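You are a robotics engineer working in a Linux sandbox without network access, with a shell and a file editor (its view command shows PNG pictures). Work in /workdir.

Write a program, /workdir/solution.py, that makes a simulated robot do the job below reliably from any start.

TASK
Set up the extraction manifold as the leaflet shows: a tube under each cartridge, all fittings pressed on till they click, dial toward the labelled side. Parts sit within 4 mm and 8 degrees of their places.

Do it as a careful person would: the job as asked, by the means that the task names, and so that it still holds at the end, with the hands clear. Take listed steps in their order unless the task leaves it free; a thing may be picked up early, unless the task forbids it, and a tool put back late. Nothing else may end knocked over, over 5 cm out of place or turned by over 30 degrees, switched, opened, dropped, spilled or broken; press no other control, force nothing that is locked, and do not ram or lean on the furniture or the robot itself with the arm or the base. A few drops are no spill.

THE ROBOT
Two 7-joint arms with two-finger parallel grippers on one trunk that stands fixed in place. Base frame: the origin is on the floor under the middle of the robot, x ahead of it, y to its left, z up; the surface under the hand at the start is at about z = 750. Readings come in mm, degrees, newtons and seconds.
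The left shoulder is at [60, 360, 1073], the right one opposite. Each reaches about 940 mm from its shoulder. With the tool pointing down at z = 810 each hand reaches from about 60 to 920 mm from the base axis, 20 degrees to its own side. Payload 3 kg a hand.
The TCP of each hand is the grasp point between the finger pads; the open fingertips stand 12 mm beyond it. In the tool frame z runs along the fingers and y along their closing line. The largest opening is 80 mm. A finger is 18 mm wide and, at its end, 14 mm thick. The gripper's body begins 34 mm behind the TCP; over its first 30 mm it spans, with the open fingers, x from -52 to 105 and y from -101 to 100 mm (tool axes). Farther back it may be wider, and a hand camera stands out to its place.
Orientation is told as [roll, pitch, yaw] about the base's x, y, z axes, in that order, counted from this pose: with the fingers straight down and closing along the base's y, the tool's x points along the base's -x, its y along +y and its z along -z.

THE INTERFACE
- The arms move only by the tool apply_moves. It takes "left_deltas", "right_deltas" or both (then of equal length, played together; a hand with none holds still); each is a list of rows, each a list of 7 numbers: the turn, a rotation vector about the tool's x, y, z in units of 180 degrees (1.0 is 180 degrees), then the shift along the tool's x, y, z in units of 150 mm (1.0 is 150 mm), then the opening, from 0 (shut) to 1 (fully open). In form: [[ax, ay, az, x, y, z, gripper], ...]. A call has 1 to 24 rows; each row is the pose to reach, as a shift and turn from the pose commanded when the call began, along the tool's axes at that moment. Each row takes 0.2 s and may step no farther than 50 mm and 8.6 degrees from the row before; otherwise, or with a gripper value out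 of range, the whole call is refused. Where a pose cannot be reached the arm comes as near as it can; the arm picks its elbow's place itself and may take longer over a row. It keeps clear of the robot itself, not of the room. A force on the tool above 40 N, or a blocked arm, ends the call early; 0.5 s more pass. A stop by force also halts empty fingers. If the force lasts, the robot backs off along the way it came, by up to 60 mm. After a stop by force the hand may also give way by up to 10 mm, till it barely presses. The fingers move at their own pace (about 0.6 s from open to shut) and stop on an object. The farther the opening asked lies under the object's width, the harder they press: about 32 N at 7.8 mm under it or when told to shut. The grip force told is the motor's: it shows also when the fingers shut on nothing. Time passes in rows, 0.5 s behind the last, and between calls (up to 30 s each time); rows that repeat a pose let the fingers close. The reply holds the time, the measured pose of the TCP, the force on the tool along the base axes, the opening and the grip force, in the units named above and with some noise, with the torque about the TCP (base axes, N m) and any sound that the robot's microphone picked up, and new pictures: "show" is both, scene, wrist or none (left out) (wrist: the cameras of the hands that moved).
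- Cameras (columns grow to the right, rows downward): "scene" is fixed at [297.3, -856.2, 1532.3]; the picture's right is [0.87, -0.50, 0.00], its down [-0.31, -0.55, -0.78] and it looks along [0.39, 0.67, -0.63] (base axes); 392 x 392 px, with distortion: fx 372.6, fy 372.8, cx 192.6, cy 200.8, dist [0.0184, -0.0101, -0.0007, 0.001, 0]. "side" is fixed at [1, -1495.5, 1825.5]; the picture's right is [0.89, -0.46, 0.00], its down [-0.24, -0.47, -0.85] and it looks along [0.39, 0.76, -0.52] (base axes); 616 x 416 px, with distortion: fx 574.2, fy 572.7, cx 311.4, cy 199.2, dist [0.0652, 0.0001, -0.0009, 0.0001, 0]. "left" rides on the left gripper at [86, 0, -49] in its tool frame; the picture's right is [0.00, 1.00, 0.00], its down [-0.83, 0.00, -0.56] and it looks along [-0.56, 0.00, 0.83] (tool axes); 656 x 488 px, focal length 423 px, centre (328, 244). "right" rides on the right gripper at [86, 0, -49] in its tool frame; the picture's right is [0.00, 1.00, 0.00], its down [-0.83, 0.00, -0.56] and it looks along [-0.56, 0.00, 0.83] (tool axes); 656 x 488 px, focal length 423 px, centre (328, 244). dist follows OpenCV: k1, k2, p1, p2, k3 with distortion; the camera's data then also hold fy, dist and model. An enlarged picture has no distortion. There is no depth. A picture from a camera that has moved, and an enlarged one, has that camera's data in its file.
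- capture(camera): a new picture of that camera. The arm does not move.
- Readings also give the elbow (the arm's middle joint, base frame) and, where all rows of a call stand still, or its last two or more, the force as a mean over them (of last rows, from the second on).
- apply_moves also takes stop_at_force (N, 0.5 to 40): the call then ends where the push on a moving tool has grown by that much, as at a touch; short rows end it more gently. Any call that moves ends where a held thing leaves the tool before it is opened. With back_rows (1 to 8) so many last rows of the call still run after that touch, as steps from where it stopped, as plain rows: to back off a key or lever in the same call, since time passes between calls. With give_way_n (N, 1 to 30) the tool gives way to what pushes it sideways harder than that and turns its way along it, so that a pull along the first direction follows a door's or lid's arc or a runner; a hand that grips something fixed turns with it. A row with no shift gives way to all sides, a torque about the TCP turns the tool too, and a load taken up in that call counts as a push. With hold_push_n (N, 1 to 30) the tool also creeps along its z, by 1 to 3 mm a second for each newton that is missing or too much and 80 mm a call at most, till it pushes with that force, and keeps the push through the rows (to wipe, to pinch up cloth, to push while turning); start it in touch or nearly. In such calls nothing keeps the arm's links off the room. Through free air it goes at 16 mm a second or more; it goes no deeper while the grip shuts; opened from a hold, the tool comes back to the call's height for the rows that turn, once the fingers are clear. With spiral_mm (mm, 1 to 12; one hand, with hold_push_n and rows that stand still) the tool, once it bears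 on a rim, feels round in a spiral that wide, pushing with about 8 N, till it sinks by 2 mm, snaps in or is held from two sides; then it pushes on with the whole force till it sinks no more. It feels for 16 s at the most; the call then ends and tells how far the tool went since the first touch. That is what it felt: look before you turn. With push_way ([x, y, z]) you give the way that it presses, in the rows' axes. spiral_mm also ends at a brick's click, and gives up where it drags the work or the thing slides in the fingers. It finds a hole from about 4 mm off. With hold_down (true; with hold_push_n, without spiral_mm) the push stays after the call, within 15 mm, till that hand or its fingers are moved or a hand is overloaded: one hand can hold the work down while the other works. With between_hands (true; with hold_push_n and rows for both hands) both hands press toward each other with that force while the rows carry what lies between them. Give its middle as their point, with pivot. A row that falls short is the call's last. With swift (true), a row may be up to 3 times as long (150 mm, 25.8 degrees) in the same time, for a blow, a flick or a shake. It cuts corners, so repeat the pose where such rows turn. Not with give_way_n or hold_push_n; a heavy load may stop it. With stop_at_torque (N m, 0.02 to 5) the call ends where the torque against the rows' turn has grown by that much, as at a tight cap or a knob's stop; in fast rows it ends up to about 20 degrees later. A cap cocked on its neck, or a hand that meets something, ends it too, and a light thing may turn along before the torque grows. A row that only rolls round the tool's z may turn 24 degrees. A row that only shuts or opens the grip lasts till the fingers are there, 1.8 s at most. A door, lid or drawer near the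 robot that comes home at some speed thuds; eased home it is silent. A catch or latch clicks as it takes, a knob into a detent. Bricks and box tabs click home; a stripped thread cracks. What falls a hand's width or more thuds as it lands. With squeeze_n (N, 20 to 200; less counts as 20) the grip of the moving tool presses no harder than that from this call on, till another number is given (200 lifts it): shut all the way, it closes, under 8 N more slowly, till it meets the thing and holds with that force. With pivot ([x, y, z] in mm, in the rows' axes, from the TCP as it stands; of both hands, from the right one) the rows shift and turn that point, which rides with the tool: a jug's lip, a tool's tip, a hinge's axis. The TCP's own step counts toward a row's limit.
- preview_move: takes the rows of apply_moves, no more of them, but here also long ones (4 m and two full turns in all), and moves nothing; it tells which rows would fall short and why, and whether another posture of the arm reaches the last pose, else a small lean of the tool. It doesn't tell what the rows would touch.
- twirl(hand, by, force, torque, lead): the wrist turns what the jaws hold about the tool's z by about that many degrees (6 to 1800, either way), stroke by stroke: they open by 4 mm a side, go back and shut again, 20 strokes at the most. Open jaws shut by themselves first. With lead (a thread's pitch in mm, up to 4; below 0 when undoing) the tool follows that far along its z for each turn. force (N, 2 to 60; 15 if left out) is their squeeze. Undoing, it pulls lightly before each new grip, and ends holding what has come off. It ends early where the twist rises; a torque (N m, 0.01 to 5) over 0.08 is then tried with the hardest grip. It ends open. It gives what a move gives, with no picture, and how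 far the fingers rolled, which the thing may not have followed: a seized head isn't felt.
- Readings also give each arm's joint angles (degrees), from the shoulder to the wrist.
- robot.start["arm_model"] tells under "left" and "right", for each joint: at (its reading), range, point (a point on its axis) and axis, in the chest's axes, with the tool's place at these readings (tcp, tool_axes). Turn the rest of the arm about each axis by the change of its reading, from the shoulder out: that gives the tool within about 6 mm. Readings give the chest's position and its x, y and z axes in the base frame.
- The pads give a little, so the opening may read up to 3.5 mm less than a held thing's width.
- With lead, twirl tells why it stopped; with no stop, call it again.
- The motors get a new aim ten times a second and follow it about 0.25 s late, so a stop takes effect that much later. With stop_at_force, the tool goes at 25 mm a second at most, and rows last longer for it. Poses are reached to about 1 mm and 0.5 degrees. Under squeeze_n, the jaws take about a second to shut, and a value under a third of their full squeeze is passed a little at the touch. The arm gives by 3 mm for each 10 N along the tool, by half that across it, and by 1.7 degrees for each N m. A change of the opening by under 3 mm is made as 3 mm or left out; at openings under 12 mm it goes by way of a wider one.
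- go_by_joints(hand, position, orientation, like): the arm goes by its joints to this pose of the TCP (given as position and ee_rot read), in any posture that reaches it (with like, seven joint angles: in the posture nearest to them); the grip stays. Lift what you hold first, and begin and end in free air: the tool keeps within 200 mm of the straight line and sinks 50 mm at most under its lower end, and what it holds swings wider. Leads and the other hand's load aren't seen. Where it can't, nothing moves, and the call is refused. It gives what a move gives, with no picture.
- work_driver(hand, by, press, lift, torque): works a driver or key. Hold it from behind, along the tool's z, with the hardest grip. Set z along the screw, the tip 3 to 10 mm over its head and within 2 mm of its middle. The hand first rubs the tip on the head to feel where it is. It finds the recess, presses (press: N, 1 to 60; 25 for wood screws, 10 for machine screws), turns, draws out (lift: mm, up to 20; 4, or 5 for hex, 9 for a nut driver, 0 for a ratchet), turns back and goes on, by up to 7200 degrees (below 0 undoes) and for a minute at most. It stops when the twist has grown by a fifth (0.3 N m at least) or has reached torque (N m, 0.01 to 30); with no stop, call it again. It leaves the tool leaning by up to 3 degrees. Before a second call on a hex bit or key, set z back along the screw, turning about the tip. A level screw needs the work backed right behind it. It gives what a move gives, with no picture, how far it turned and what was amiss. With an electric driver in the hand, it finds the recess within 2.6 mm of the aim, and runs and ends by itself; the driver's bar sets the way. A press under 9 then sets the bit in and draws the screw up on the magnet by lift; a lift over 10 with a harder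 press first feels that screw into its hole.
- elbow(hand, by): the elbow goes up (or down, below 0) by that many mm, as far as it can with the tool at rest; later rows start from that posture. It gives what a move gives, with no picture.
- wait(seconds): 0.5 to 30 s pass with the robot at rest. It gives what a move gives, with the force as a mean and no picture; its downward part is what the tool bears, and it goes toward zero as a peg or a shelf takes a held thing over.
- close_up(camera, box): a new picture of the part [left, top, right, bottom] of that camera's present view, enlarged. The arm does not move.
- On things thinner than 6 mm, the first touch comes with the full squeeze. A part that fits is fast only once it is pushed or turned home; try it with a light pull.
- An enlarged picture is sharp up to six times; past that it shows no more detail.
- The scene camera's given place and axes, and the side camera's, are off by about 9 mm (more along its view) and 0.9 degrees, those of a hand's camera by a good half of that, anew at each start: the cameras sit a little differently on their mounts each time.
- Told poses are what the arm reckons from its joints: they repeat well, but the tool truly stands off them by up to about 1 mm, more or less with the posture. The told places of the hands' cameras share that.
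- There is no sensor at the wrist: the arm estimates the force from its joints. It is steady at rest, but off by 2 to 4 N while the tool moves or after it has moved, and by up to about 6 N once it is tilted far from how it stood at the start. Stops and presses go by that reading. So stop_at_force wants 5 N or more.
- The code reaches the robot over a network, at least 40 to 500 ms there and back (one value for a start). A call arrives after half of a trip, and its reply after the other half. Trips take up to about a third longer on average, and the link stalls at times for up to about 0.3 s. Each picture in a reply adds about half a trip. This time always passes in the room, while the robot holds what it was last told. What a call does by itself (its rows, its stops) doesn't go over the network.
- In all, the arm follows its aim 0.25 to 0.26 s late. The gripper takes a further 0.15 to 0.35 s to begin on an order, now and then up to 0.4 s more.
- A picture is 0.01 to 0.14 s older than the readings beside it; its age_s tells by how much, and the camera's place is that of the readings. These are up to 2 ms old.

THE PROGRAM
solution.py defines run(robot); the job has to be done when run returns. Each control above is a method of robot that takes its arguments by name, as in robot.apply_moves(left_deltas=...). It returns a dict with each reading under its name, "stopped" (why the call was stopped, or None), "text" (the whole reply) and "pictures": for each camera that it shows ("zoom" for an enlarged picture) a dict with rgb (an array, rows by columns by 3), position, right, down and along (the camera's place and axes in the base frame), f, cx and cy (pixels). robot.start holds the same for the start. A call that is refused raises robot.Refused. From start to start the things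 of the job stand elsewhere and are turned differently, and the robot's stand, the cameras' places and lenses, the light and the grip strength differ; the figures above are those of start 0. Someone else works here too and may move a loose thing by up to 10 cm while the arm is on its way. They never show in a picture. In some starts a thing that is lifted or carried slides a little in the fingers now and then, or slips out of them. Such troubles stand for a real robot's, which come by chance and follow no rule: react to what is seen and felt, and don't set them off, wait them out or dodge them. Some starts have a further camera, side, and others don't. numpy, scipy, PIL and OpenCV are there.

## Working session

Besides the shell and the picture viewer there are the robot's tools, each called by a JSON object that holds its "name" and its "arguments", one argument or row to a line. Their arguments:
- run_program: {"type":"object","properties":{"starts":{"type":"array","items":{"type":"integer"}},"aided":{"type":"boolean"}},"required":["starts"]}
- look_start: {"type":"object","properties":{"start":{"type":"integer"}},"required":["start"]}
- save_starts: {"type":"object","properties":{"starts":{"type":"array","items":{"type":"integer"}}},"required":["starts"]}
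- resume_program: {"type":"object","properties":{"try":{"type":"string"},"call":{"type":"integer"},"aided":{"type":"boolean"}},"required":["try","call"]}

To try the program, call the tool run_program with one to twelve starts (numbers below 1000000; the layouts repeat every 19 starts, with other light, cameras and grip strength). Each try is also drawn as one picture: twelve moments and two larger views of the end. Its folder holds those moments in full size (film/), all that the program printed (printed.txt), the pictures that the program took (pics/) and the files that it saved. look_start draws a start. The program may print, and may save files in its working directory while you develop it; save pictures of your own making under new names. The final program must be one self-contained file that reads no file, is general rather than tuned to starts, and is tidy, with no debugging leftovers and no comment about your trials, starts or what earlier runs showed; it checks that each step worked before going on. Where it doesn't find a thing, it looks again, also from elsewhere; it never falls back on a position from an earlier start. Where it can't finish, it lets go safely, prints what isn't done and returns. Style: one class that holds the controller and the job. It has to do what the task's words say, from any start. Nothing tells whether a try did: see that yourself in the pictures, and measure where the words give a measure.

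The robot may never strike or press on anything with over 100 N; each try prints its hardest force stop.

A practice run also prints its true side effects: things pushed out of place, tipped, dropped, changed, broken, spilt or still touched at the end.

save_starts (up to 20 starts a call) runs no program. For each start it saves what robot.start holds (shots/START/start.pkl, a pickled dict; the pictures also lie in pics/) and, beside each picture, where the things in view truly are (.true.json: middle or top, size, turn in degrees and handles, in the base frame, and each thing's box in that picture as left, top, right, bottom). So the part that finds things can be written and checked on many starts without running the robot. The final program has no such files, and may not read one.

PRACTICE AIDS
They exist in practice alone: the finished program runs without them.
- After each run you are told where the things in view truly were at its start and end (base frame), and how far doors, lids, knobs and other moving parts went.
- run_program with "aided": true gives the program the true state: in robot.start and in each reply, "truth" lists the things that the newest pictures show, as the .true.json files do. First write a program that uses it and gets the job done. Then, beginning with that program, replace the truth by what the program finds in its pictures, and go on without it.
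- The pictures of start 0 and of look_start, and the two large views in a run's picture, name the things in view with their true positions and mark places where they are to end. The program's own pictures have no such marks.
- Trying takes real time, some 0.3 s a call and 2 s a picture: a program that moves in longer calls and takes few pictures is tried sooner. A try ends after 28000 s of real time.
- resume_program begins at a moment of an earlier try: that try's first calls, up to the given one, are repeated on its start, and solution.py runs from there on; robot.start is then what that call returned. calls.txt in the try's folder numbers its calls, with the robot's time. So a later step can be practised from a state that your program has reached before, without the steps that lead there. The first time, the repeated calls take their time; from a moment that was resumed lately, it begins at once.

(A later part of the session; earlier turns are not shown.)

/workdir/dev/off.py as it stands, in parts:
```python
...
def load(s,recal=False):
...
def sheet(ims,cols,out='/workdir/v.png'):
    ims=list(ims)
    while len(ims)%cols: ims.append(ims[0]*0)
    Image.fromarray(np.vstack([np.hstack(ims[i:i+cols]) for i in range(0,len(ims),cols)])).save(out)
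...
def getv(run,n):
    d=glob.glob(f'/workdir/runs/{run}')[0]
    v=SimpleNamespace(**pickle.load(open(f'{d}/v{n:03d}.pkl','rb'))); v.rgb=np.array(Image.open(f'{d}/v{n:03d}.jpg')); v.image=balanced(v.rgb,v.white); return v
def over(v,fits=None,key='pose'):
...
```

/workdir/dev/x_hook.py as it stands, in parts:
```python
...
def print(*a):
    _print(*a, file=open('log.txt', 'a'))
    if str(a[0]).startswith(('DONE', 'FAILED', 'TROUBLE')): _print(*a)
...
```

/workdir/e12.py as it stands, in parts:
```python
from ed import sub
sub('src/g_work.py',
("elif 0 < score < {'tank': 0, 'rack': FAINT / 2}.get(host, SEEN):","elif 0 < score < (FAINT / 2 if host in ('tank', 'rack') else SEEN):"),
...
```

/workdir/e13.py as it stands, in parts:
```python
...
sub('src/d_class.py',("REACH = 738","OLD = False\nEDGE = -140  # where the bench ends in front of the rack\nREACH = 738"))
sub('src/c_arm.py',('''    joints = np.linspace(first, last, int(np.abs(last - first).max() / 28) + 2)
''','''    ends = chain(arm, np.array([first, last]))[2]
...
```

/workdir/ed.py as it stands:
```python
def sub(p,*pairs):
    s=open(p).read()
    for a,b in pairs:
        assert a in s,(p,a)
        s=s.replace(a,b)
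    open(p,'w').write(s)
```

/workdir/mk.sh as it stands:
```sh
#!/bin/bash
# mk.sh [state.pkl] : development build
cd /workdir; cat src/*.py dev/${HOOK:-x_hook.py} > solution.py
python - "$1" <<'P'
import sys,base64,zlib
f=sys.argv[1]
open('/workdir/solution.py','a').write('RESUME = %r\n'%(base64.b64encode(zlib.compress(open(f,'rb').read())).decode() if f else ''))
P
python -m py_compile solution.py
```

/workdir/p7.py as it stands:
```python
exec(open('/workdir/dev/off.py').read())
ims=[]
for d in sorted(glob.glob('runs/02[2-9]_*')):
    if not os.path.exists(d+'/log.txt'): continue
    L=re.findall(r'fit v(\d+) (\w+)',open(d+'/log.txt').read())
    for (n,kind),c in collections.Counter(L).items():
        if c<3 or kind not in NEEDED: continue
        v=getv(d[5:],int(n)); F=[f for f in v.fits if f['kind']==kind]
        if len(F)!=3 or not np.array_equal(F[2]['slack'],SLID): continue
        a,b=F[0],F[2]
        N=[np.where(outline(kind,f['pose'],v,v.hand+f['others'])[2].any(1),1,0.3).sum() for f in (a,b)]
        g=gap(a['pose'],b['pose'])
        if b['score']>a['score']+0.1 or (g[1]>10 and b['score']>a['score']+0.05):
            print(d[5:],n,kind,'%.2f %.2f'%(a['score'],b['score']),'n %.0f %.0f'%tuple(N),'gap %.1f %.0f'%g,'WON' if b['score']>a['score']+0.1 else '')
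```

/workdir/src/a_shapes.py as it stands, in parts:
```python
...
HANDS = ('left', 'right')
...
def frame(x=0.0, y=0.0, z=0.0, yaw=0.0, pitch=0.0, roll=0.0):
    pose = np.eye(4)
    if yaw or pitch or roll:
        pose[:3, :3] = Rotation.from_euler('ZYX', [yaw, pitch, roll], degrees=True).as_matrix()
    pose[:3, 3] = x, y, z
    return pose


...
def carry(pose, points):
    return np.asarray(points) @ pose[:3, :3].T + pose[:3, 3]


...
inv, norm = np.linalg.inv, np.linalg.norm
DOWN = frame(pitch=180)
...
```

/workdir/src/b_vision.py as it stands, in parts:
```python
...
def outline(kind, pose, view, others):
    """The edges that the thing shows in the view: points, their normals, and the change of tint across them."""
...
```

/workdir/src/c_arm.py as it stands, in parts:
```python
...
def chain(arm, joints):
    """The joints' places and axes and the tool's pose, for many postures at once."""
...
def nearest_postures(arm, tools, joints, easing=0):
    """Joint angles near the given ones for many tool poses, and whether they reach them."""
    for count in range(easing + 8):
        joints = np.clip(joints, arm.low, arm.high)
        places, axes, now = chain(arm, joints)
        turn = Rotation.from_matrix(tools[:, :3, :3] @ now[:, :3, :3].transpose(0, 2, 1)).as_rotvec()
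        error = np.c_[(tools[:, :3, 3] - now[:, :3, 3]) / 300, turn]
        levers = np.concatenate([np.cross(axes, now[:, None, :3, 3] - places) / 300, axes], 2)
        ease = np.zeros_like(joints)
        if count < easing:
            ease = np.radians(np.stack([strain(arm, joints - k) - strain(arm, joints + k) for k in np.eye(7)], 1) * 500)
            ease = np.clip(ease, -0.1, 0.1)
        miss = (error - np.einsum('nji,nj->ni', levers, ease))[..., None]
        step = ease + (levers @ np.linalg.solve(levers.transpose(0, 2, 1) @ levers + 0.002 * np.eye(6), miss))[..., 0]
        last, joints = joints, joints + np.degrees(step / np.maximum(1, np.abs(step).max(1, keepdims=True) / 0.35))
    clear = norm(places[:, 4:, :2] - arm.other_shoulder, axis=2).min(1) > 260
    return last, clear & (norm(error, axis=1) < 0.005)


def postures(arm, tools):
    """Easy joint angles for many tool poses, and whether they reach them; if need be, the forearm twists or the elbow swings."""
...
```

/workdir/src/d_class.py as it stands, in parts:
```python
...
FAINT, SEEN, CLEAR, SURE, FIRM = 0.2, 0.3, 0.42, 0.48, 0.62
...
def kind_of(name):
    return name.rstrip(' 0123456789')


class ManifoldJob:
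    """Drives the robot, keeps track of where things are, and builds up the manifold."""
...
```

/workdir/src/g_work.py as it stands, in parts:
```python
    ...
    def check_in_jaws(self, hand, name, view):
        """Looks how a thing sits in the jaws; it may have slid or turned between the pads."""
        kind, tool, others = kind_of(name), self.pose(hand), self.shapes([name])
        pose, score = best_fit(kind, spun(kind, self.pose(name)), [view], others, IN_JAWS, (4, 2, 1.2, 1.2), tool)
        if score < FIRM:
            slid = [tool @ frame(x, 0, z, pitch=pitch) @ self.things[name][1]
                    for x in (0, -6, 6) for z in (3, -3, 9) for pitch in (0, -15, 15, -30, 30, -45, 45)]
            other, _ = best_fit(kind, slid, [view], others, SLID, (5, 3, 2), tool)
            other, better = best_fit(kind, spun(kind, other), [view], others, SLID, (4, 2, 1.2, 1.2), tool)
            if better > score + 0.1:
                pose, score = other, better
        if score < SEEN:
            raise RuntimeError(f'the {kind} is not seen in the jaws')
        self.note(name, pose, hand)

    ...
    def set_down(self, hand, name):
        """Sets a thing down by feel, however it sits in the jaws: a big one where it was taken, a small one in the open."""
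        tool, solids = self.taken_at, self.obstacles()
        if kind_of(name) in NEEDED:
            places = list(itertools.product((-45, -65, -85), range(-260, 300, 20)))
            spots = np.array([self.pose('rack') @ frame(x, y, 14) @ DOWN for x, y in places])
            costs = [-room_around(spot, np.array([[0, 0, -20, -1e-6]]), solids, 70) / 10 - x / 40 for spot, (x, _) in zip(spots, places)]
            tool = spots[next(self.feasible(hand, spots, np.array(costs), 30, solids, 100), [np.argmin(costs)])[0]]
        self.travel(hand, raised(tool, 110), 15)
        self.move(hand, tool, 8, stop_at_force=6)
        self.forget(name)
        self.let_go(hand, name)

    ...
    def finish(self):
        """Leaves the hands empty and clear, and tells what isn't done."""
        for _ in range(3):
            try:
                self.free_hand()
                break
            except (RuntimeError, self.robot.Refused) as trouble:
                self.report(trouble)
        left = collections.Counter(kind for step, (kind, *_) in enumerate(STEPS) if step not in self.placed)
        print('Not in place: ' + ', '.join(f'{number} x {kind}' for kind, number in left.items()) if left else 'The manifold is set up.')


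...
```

```bash
cd /workdir && export OMP_NUM_THREADS=1 && python - <<'E'
from ed import sub
sub('src/g_work.py',("""            if better > score + 0.1:
                pose, score = other, better
""","""            edges, other_edges = (len(outline(kind, each, view, view.hand + others)[0]) for each in (pose, other))
            if better > max(score + 0.1, SURE) and better * other_edges > 0.85 * score * edges:  # not by hiding what doesn't fit
                pose, score = other, better
"""),
("""            spots = np.array([self.pose('rack') @ frame(x, y, 14) @ DOWN for x, y in places])
""","""            wheel = kind_of(name) == 'gauge' and self.state[hand + '_opening'] < 30
            stance = frame(yaw=90) if wheel else frame(pitch=20)  # so that it rolls along the bench's edge, or falls away from it
            spots = np.array([self.pose('rack') @ frame(x, y, 14) @ stance @ DOWN for x, y in places])
"""))
E
sed -i "s/N=\[np.where.*/N=[len(outline(kind,f['pose'],v,v.hand+f['others'])[0]) for f in (a,b)]/; s/'WON' if b\['score'\]>a\['score'\]+0.1 else ''/'WON' if b['score']>max(a['score']+0.1,SURE) and b['score']*N[1]>0.85*a['score']*N[0] else 'rejected'/" p7.py; python p7.py | grep "rejected\|gauge"
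python - <<'E'
exec(open('/workdir/dev/off.py').read())
st=pickle.load(open('runs/028_start175/state0158.pkl','rb'))[1]; arm=st['arms']['left']
j=np.array([[70.3,7.2,5.8,118.5,-59.3,65.8,-62.7]]); P,A,T=chain(arm,j); print(P[0],T[0,:3,3],arm.other_shoulder)
for z in (974,943,800):
    t=T.copy(); t[0,2,3]=z; jj,r=nearest_postures(arm,t,j); print(z,jj,r,chain(arm,jj)[0][0,3:].ravel())
E
grep -h "does not get there" runs/02[5-8]*/printed.txt | wc -l; sed -n 205,215p runs/028_start175/log.txt | cut -c1-150; grep -n "^ *16[12]\b" runs/028_start175/calls.txt | cut -c1-300
```

```text
024_start129 377 plug 0.56 0.62 n 23 7 gap 4.0 15 rejected
025_start136 646 gauge 0.23 0.38 n 41 49 gap 6.4 8 rejected
025_start136 651 gauge 0.30 0.52 n 124 17 gap 48.4 73 rejected
026_start159 500 cartridge 0.61 0.76 n 97 46 gap 3.9 3 rejected
027_start162 643 gauge 0.53 0.78 n 36 86 gap 1.3 2 WON
028_start170 217 gauge 0.45 0.55 n 45 27 gap 25.5 33 rejected
028_start176 625 gauge 0.22 0.33 n 32 19 gap 41.8 59 rejected
028_start176 664 gauge 0.49 0.66 n 75 21 gap 4.3 3 rejected
028_start176 691 gauge 0.41 0.50 n 2 13 gap 60.0 81 rejected
[[  60.1   360.   1073.1 ]
 [  60.1   360.   1073.1 ]
 [  73.44  322.71 1386.63]
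 [  93.11  243.25 1376.34]
 [ 177.95 -106.71 1219.37]
 [ 177.95 -106.71 1219.37]
 [ 247.95 -174.3  1120.91]] [ 324.78 -161.46 1058.2 ] [  60.1 -360. ]
974 [[ 70.31  14.69   5.08 120.41 -64.34  61.13 -53.61]] [ True] [ 107.06  207.26 1357.95  186.48 -112.75 1144.39  186.48 -112.75 1144.39  247.95 -174.3  1036.72]
943 [[ 70.41  17.96   4.73 120.38 -66.33  59.69 -50.27]] [ True] [ 112.66  192.24 1348.36  189.49 -115.44 1116.53  189.49 -115.44 1116.53  247.95 -174.3  1005.72]
800 [[ 71.43  35.77   2.73 115.35 -75.1   54.86 -36.18]] [ True] [ 136.56  120.27 1281.33  201.2  -129.42  985.04  201.2  -129.42  985.04  247.95 -174.3   862.72]
9
   #194 t308 l apply n5 {'swift': True} p[ 520.   -27.6 1086.7] F[-1.9  0.3 -0.5] o80.0 g0  
   #197 t314 r apply n1 {'swift': True} p[ 501.9 -564.  1091.4] F[-0.9 -1.4 -1.1] o79.6 g0  
      joints [-54.7 -32.9  -4.2 146.2  -2.4  66.3 -57.3] asked [-54.8 -32.7  -4.  146.   -2.3  66.7 -57.3]
   #198 t315 r go_by n0  p[ 249.5 -680.5 1099.7] F[-0.5  0.5 -4.1] o79.6 g0  {'T': [0.15, -0.03, 0.11]}
   #199 t316 r apply n1 {'swift': True} p[ 250.2 -679.8 1099.7] F[-0.1 -0.6 -4.3] o79.6 g0  {'T': [0.26, -0.06, 0.09]}
  found {'tube': 5, 'cartridge': 5, 'stopcock': 5, 'plug': 1, 'gauge': 1, 'rack': 1, 'tank': 1, 'lid': 1, 'carrier': 1}
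MOVE call 199 t316 step 7: stopcock 3 right 102/51>-4/-40 to rack [0. 0. 5.] cost 1.7 
   #200 t318 l apply n1 {'swift': True} p[ 520.1  -27.6 1086.7] F[ 0.5 -0.6 -0.3] o80.0 g0  
      joints [-52.2 -36.2  -4.8 148.5  -3.1  67.6 -55. ] asked [-53.3 -36.1  -3.8 148.4  -2.4  67.6 -55.5]
   #201 t323 l go_by n0  p[ 249.9  660.4 1099.5] F[-1.5 -0.9  0. ] o80.0 g0  
   #202 t324 l apply n1 {'swift': True} p[ 250.1  660.2 1100.7] F[ 0.5 -1.1  0.6] o80.0 g0  
161:161 260.7 s go_by_joints
162:162 262.0 s apply_moves
```

```bash
cd /workdir && export OMP_NUM_THREADS=1 && cat > p8.py <<'E'
exec(open('/workdir/dev/off.py').read())
out=[]
for d in sorted(glob.glob('runs/02[4-9]_*')):
    if not os.path.exists(d+'/log.txt'): continue
    arms=pickle.load(open(sorted(glob.glob(d+'/state*.pkl'))[0],'rb'))[1]['arms']
    for a in arms.values(): a.shoulder,a.other_shoulder=carry(a.chest,[a.point[0],a.point[0]*(1,-1,1)])[:,:2]
    T={h:[] for h in HANDS}
    for blk in open(d+'/log.txt').read().split('MOVE ')[1:]:
        m=re.search(r'(left|right) (-?\d+)/(-?\d+)>',blk.split('\n')[0])
        p=re.search(r"\{'stop_at_force': 10\} p\[([^\]]*)\]",blk)
        if m and p and abs(int(m[3]))>30: T[m[1]].append(frame(*np.array(p[1].split(),float),int(m[2]),int(m[3]))@DOWN)
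    for h in HANDS:
        if T[h]:
            t=np.array(T[h]); t=np.r_[t,t@frame(z=-60)]; j,r=postures(arms[h],t); P=chain(arms[h],j)[0]
            out+=[(*p[5],*p[6],h=='left',int(d[-3:])) for p,k in zip(P,r) if k]
A=np.array(out); print(len(A)); print(A[np.argsort(A[:,0])[:22]].round())
E
python p8.py
```

```text
878
[[ 199.   14.  998.  242.    5.  867.    1.  156.]
 [ 208.  131.  991.  265.  154.  866.    0.  164.]
 [ 238.   41.  999.  279.   44.  867.    1.  156.]
 [ 238.   41.  998.  279.   44.  866.    1.  137.]
 [ 244.   33.  963.  283.   29.  830.    1.  156.]
 [ 249.   60. 1010.  285.   52.  877.    1.  175.]
 [ 250.  -61.  993.  285. -108.  867.    1.  163.]
 [ 251.  109.  954.  305.  130.  829.    0.  164.]
 [ 253.  174.  990.  318.  181.  867.    0.  157.]
 [ 256. -124. 1000.  286. -105.  866.    0.  125.]
 [ 258. -124. 1000.  288. -106.  866.    0.  144.]
 [ 263.  -82.  992.  319.  -95.  866.    1.  177.]
 [ 263.  -82.  992.  319.  -95.  866.    1.  139.]
 [ 264.  -82.  992.  320.  -94.  866.    1.  158.]
 [ 265.  -66.  993.  320.  -81.  866.    1.  176.]
 [ 267. -159.  985.  324. -210.  870.    1.  149.]
 [ 268.  197.  991.  333.  202.  869.    0.  167.]
 [ 268. -160.  986.  325. -210.  871.    1.  168.]
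 [ 271.  166.  988.  336.  177.  865.    0.  125.]
 [ 271.  259. 1027.  279.  241.  890.    1.  148.]
 [ 272.  260. 1028.  280.  242.  890.    1.  167.]
 [ 273.  169.  989.  338.  178.  867.    0.  144.]]
```

```bash
cd /workdir && export OMP_NUM_THREADS=1 && python - <<'E'
from ed import sub
sub('src/c_arm.py',("""    clear = norm(places[:, 4:, :2] - arm.other_shoulder, axis=2).min(1) > 260
    return last, clear & (norm(error, axis=1) < 0.005)
""","""    off_shoulder = norm(places[:, 4:, :2] - arm.other_shoulder, axis=2).min(1) > 260
    off_chest = norm(places[:, 5, :2] * (1, 0.4), axis=1) > 215
    return last, off_shoulder & off_chest & (norm(error, axis=1) < 0.005)
"""))
E
for a in 165:28 172:457 173:33 174:23 175:492 176:194 177:409; do s=${a%:*}; c=${a#*:}; echo "== $a"; grep -B400 "TROUBLE.*call $c " runs/028_start$s/log.txt | tac | sed '/^MOVE/q' | tac | grep "MOVE\|fit\|TROU\|g[34][0-9]" | cut -c1-130 | (head -1; tail -4); done
python - <<'E'
exec(open('/workdir/dev/off.py').read())
V=[getv('028_start%d'%s,n) for s,n in ((165,23),(172,457),(173,33),(174,23),(175,492),(176,194),(177,409)) if os.path.exists('runs/028_start%d/v%03d.pkl'%(s,n))]
sheet([cv2.resize(over(v,v.fits[:1]),(400,298)) for v in V],4)
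E
```

```text
== 165:28
MOVE call 16 t32 step 0: stopcock 2 left 26/-20>-134/-21 to rack [-95.5 253.8   6. ] cost 3.4 
== 172:457
MOVE call 453 t724 step 11: stopcock 3 left -131/51>-29/-40 to rack [0. 0. 5.] cost 0.9 
== 173:33
MOVE call 29 t65 step 0: plug 1 right 5/-20>125/-20 to rack [ -66.2 -170.4    6. ] cost 4.5 
== 174:23
MOVE call 16 t32 step 0: plug 1 left 165/51>45/-39 to rack [0. 0. 5.] cost 2.4 
== 175:492
MOVE call 487 t787 step 15: cartridge 5 left -150/52>-75/-36 to rack [68. 42.  4.] cost 1.8 
== 176:194
MOVE call 190 t309 step 8: stopcock 4 right -179/46>10/-44 to rack [0. 0. 5.] cost 2.5 
== 177:409
MOVE call 399 t716 step 15: cartridge 5 right -168/-0>72/-1 to rack [-63.4   6.3   7.2] cost 1.6 
```

View /workdir/v.png

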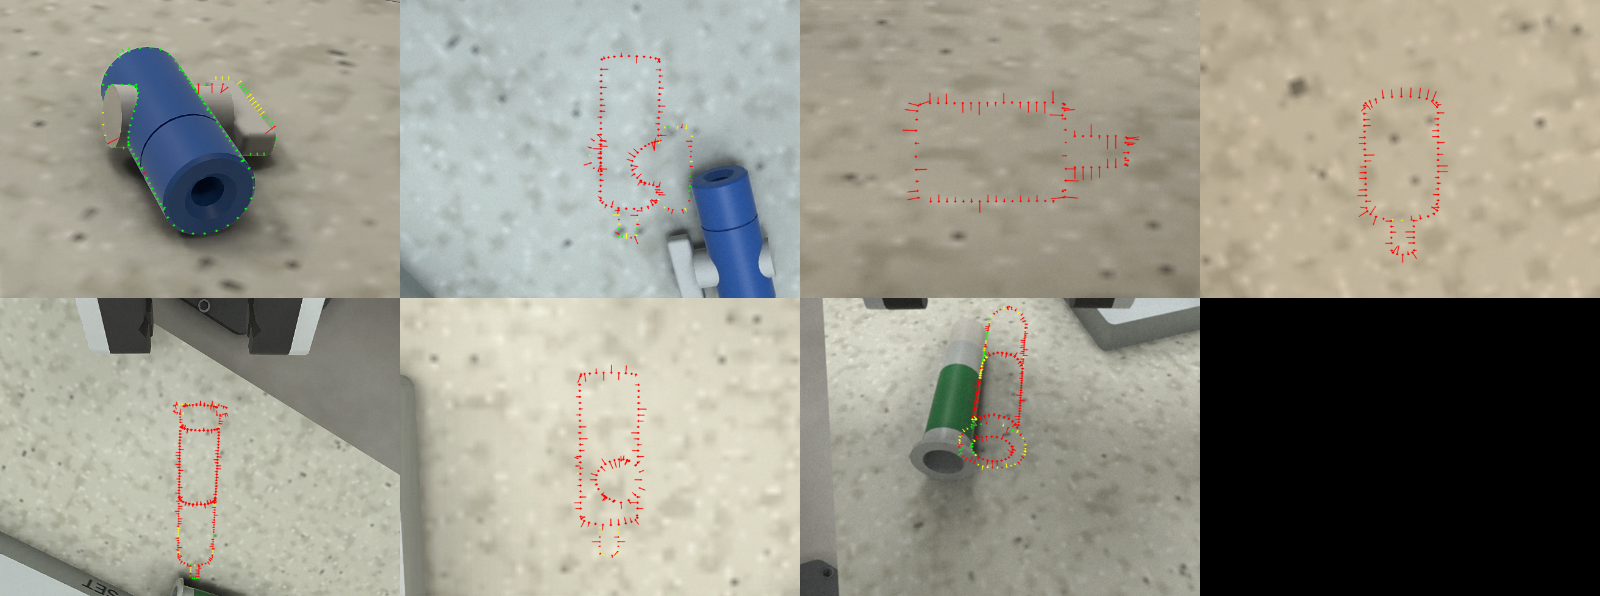

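```bash
cd /workdir && export OMP_NUM_THREADS=1 && cat > audit.py <<'E'
# audit.py GLOB... : the last look of each run
exec(open('/workdir/dev/off.py').read())
ims=[]
for d in sorted(sum((glob.glob('runs/'+g) for g in sys.argv[1:]),[])):
    P=sorted(glob.glob(d+'/pics/*zoom*.png'),key=lambda f:int(re.findall(r'\d+',f.split('/')[-1])[0]))
    txt=open(d+'/printed.txt').read()
    if not P or not ('DONE' in txt or 'is set up' in txt): continue
    im=np.array(Image.open(P[-1]).convert('RGB'))[::-1,::-1]
    top=int(os.environ.get('TOP',60)); w=int(os.environ.get('W',380))
    im=cv2.resize(im[top:450],(w,int((450-top)*w/656)),interpolation=cv2.INTER_AREA); cv2.putText(im,d[5:].replace('_start',' '),(2,12),0,0.45,(255,0,0),1); ims.append(im)
print(len(ims)); sheet(ims,min(1540//w,len(ims)))
E
TOP=300 W=300 python audit.py '02[5-9]_*'
```

```text
35
```

View /workdir/v.png

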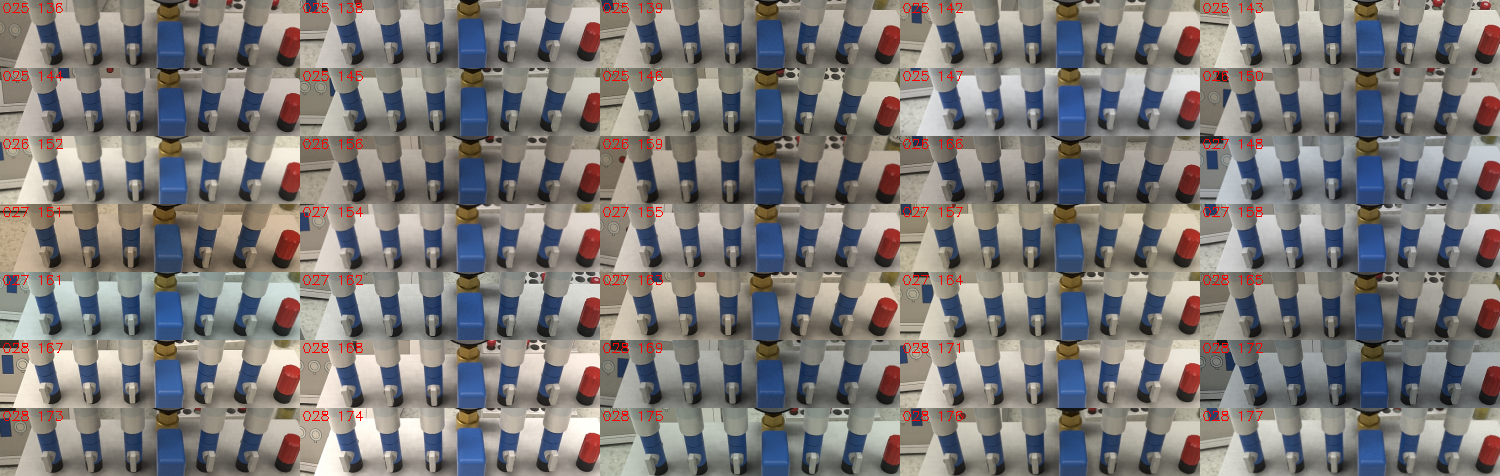

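```bash
cd /workdir && export OMP_NUM_THREADS=1 && ./mk.sh && python - <<'E'
exec(open('/workdir/dev/off.py').read())
for f in ('runs/028_start167/state0607.pkl','runs/028_start173/state0574.pkl'):
    st=pickle.load(open(f,'rb'))[1]; job=ManifoldJob.__new__(ManifoldJob); vars(job).update(st)
    print(carry(inv(job.pose('rack'))@job.pose('gauge 1'),(0,0,45)))
E
grep -n "gauge\|TROUBLE\|thud" runs/022_start113/log.txt | cut -c1-140 | head -20; ls runs/022_start113/survey*
```

```text
[-24.8  -43.9    7.98]
[79.23  9.04 47.26]
7:  found {'tube': 5, 'cartridge': 5, 'stopcock': 5, 'plug': 1, 'gauge': 1, 'rack': 1, 'tank': 1, 'lid': 1, 'carrier': 1}
46:TROUBLE step 0 call 47 the cartridge is not where it should be
54:  found {'tube': 5, 'cartridge': 5, 'stopcock': 5, 'plug': 1, 'gauge': 1, 'rack': 1, 'tank': 1, 'lid': 1, 'carrier': 1}
234:MOVE call 215 t344 step 6: gauge 1 left -1/-16>-60/-16 to rack [134.3   2.   34. ] cost 3.9 
240:  fit v220 gauge 0.83 d[ 0.2 -0.2 -0.5] r[-0.1  0.   1. ]
245:TROUBLE step 6 call 224 the left arm was stopped on its way: stopped in row 6 (left hand): the held thing left the tool; the commanded
253:  found {'tube': 5, 'cartridge': 5, 'stopcock': 5, 'plug': 1, 'gauge': 0, 'rack': 1, 'tank': 1, 'lid': 1, 'carrier': 1}
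346:TROUBLE step 9 call 313 the stopcock is not where it should be
359:  found {'tube': 5, 'cartridge': 5, 'stopcock': 5, 'plug': 1, 'gauge': 0, 'rack': 1, 'tank': 1, 'lid': 1, 'carrier': 1}
415:TROUBLE step 10 call 376 the stopcock is not where it should be
422:  found {'tube': 5, 'cartridge': 5, 'stopcock': 5, 'plug': 1, 'gauge': 0, 'rack': 1, 'tank': 1, 'lid': 1, 'carrier': 1}
485:   #442 t748 l go_by n0  p[ 585.4    8.1 1061.7] F[-0.2 -0.9  1.3] o0.0 g30 stopped (left hand): the held thing left the tool {'heard': 
486:TEXT ['heard: thud', 'stopped (left hand): the held thing left the tool; the commanded pose is now the measured one']
487:TROUBLE step 11 call 442 the left arm was stopped on its way: stopped (left hand): the held thing left the tool; the commanded pose is 
498:  found {'tube': 5, 'cartridge': 5, 'stopcock': 4, 'plug': 1, 'gauge': 0, 'rack': 1, 'tank': 1, 'lid': 1, 'carrier': 1}
499:TROUBLE step 11 call 459 no stopcock is to be seen
runs/022_start113/survey0063.pkl
runs/022_start113/survey0238.pkl
runs/022_start113/survey0328.pkl
runs/022_start113/survey0389.pkl
runs/022_start113/survey0458.pkl
```

```bash
cd /workdir; ls; wc -l src/*; cat mk.sh; cat dev/x_hook.py
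```

```text
__pycache__
a.txt
audit.py
b.txt
dev
e1.py
e10.py
e11.py
e12.py
e13.py
e2.py
e3.py
e4.py
e5.py
e6.py
e7.py
e8.py
e9.py
ed.py
lg.sh
ls_truth.py
m1.py
m10.py
m11.py
m12.py
m2.py
m3.py
m4.py
m5.py
m6.py
m7.py
m8.py
m9.py
m_side0.png
m_side1.png
mk.sh
mont.py
n1.py
n2.py
n3.py
n4.py
n5.py
n6.py
n7.py
n8.py
n9.py
o1.txt
o2.txt
o3.txt
o4.txt
o5.txt
o6.txt
o7.txt
p1.py
p2.py
p3.py
p4.py
p5.pkl
p5.py
p6.py
p7.py
p8.py
pics
runs
shots
solution.py
src
src_017
src_019
src_022
src_024
src_025
src_026
start0
sv.txt
sv2.txt
t1.py
t10.py
t11.py
t12.py
t13.py
t14.py
t15.py
t16.py
t17.py
t18.py
t19.py
t2.py
t20.py
t21.py
t22.py
t23.py
t24.py
t25.py
t3.py
t30.py
t31.py
t32.py
t33.py
t34.py
t4.py
t40.py
t41.py
t42.py
t43.py
t44.py
t5.py
t50.py
t51.py
t52.py
t53.py
t54.py
t55.py
t56.py
t57.py
t57o.py
t58.py
t59.py
t6.py
t60.py
t61.py
t62.py
t63.py
t64.py
t65.py
t66.py
t7.py
t70.py
t71.py
t72.py
t73.py
t74.py
t75.py
t76.py
t8.py
t80.py
t81.py
t82.py
t83.py
t84.py
t85.py
t86.py
t87.py
t88.py
t89.py
t9.py
t90.py
t91.py
t92.py
t93.py
t94.py
t95.py
t96.py
t97.py
t98.py
t99.py
truth_all.txt
v.png
v0.png
v2.png
v3.png
v5.png
vv.py
  221 src/a_shapes.py
  312 src/b_vision.py
  191 src/c_arm.py
  288 src/d_class.py
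  145 src/e_find.py
  212 src/f_plan.py
  329 src/g_work.py
 1698 total
#!/bin/bash
# mk.sh [state.pkl] : development build
cd /workdir; cat src/*.py dev/${HOOK:-x_hook.py} > solution.py
python - "$1" <<'P'
import sys,base64,zlib
f=sys.argv[1]
open('/workdir/solution.py','a').write('RESUME = %r\n'%(base64.b64encode(zlib.compress(open(f,'rb').read())).decode() if f else ''))
P
python -m py_compile solution.py

# ================= development hook
import sys, pickle, base64, zlib, time, traceback
from PIL import Image
np.set_printoptions(suppress=True, precision=1, linewidth=200)
DEV = SimpleNamespace(calls=0, pics=0, job=None, move=0, quiet=False, skip=False, troubles=0, most=10, watch=0, truth='')
_print = print
def print(*a):
    _print(*a, file=open('log.txt', 'a'))
    if str(a[0]).startswith(('DONE', 'FAILED', 'TROUBLE')): _print(*a)
def _tl(T):
    y, p, r = Rotation.from_matrix((T @ DOWN)[:3, :3]).as_euler('ZYX', degrees=True)
    return '%.0f/%.0f' % (y, p) + ('r%.0f' % r if abs(r) > 3 else '')
class Spy:
    def __init__(self, robot):
        self.robot, self.start, self.Refused = robot, robot.start, robot.Refused
    def __getattr__(self, what):
        def call(**kw):
            try: r = getattr(self.robot, what)(**kw)
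            except self.Refused as e:
                print('      refused', what, str(e)[:100], np.array(kw.get('like', 0))); raise
            DEV.calls += 1
            if what in ('capture', 'close_up', 'preview_move'): return r
            hand = kw.get('hand') or ('left' if 'left_deltas' in kw else 'right')
            opts = {k: v for k, v in kw.items() if 'deltas' not in k and k not in ('hand', 'position', 'orientation', 'like')}
            extra = {k: v for k, v in r.items() if not k.startswith(('left', 'right', 'chest', 'stopped')) and k not in ('pictures', 'text', 'time_s', 'stopped', 'truth')}
            if DEV.watch and what == 'go_by_joints' or DEV.watch > 1:
                Image.fromarray(self.robot.close_up(camera='scene', box=[96, 96, 330, 330])['pictures']['zoom']['rgb']).save('w%03d.jpg' % DEV.calls)
            if what == 'go_by_joints': print('      joints', np.array(r[hand + '_joint angles']), 'asked', np.array(kw['like']))
            if abs(r[hand + '_ft_force'][2]) > 3.9: extra['T'] = r[hand + '_torque']
            print('   #%d t%.0f %s %s n%d %s p%s F%s o%.1f g%.0f %s %s' % (DEV.calls, r['time_s'], hand[0], what[:5], len(kw.get(hand + '_deltas', ())), opts or '', np.array(r[hand + '_position']),
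                  np.array(r[hand + '_ft_force']), r[hand + '_opening'], r[hand + '_grip_force'], (r['stopped'] or '').replace('the force on the tool changed by as much as was asked', 'FORCE').replace('; the commanded pose is now the measured one', '')[:150], extra or ''))
            if DEV.truth:
                t = self.robot.capture(camera='scene')['truth']
                print('      truth', [(e['name'][-9:], *np.round(e['centre'], 1).tolist()) for e in (t['things'] if isinstance(t, dict) else t) if DEV.truth in e['name']])
            if 'hold_push_n' in kw or 'click' in r['text'] or 'thud' in r['text']: print('TEXT', repr([l for l in r['text'].split('\n') if not l.startswith(('left', 'right', 'chest', 'time_s'))]))
            return r
        return call
_fit = fit
def fit(kind, pose, views, others, slack, reaches=(4, 2, 1.2, 1.2), axes=None):
    p, sc = _fit(kind, pose, views, others, slack, reaches, axes)
    record(kind, pose, p, sc, views, others, slack, reaches, axes)
    return p, sc
def record(kind, pose, p, sc, views, others, slack, reaches=(4, 2, 1.2, 1.2), axes=None):
    if hasattr(views[-1], 'fits') and not DEV.quiet:
        views = views[-1:]
        views[0].fits.append(dict(kind=kind, before=pose, pose=p, score=sc, others=others, slack=slack, reaches=reaches, axes=axes))
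        print('  fit v%d %s %.2f d%s r%s' % (views[0].number, kind, sc, p[:3, 3] - pose[:3, 3], untwist(p @ inv(pose))[3:]))
        pickle.dump({k: v for k, v in vars(views[0]).items() if k not in ('image', 'rgb')}, open('v%03d.pkl' % views[0].number, 'wb'))
_best_fit = best_fit
def best_fit(kind, poses, *how):
    DEV.quiet = True
    p, sc = _best_fit(kind, poses, *how)
    DEV.quiet = False
    record(kind, poses[0], p, sc, *how)
    return p, sc
def report(self, trouble):
    print('TROUBLE step %d call %d' % (len(self.placed), DEV.calls), str(trouble)[:110])
    DEV.troubles += 1
    if DEV.troubles > DEV.most: raise KeyboardInterrupt('too many')
ManifoldJob.report = report
_survey = ManifoldJob.survey
def survey(self):
    if DEV.skip: return
    _survey(self)
    print('  found', {k: sum(kind_of(n) == k for n in self.things) for k in [*NEEDED, *STANDING]})
ManifoldJob.survey = survey
_free = ManifoldJob.free_hand
def free_hand(self):
    if not DEV.skip: _free(self)
ManifoldJob.free_hand = free_hand
_overview = ManifoldJob.overview
def overview(self):
    views = _overview(self)
    if self.surveys:
        pickle.dump(({h: [SimpleNamespace(**{k: x for k, x in vars(v).items() if k != 'image'}) for v in views[h]] for h in HANDS},
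                     {k: v for k, v in vars(self).items() if k not in ('robot', 'state')}, {k: v for k, v in self.state.items() if k != 'pictures'}), open('survey%04d.pkl' % DEV.calls, 'wb'))
    return views
ManifoldJob.overview = overview
_look = ManifoldJob.look
def look(self, hand, points=None):
    v = _look(self, hand, points)
    if points is not None:
        v.fits, v.number, v.white, v.tool = [], DEV.calls, self.white[hand], self.pose(hand)
        Image.fromarray(v.rgb).save('v%03d.jpg' % v.number, quality=95, subsampling=0)
    return v
ManifoldJob.look = look
_plan = ManifoldJob.plan
def plan(self, step):
    DEV.skip = False
    st = {k: v for k, v in vars(self).items() if k not in ('robot', 'state')}
    pickle.dump((DEV.calls, st), open('state%04d.pkl' % DEV.calls, 'wb'))
    m = _plan(self, step)
    print('MOVE call %d t%.0f step %d: %s %s %s>%s to %s %s cost %.1f %s' % (DEV.calls, self.state['time_s'], len(self.placed), m.name, m.hand, _tl(self.pose(m.name) @ m.grip.take),
          _tl(self.pose(m.host) @ m.seat @ m.grip.held), m.host, m.seat[:3, 3], m.cost, m.way if m.way.any() else ''))
    return m
ManifoldJob.plan = plan
def run(robot):
    job = DEV.job = ManifoldJob(Spy(robot)) if not RESUME else ManifoldJob.__new__(ManifoldJob)
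    try:
        if RESUME:
            DEV.calls, st = pickle.loads(zlib.decompress(base64.b64decode(RESUME)))
            vars(job).update(st, robot=Spy(robot), state=robot.start)
            DEV.skip = True
        job.build()
        job.finish()
        print('DONE' if len(job.placed) == len(STEPS) else 'FAILED gave up step %d' % len(job.placed), 't%.0f' % job.state['time_s'])
    except BaseException as e:
        print('FAILED step', len(job.placed), repr(e)[:200], '' if isinstance(e, KeyboardInterrupt) else traceback.format_exc().splitlines()[-6:-1])
```

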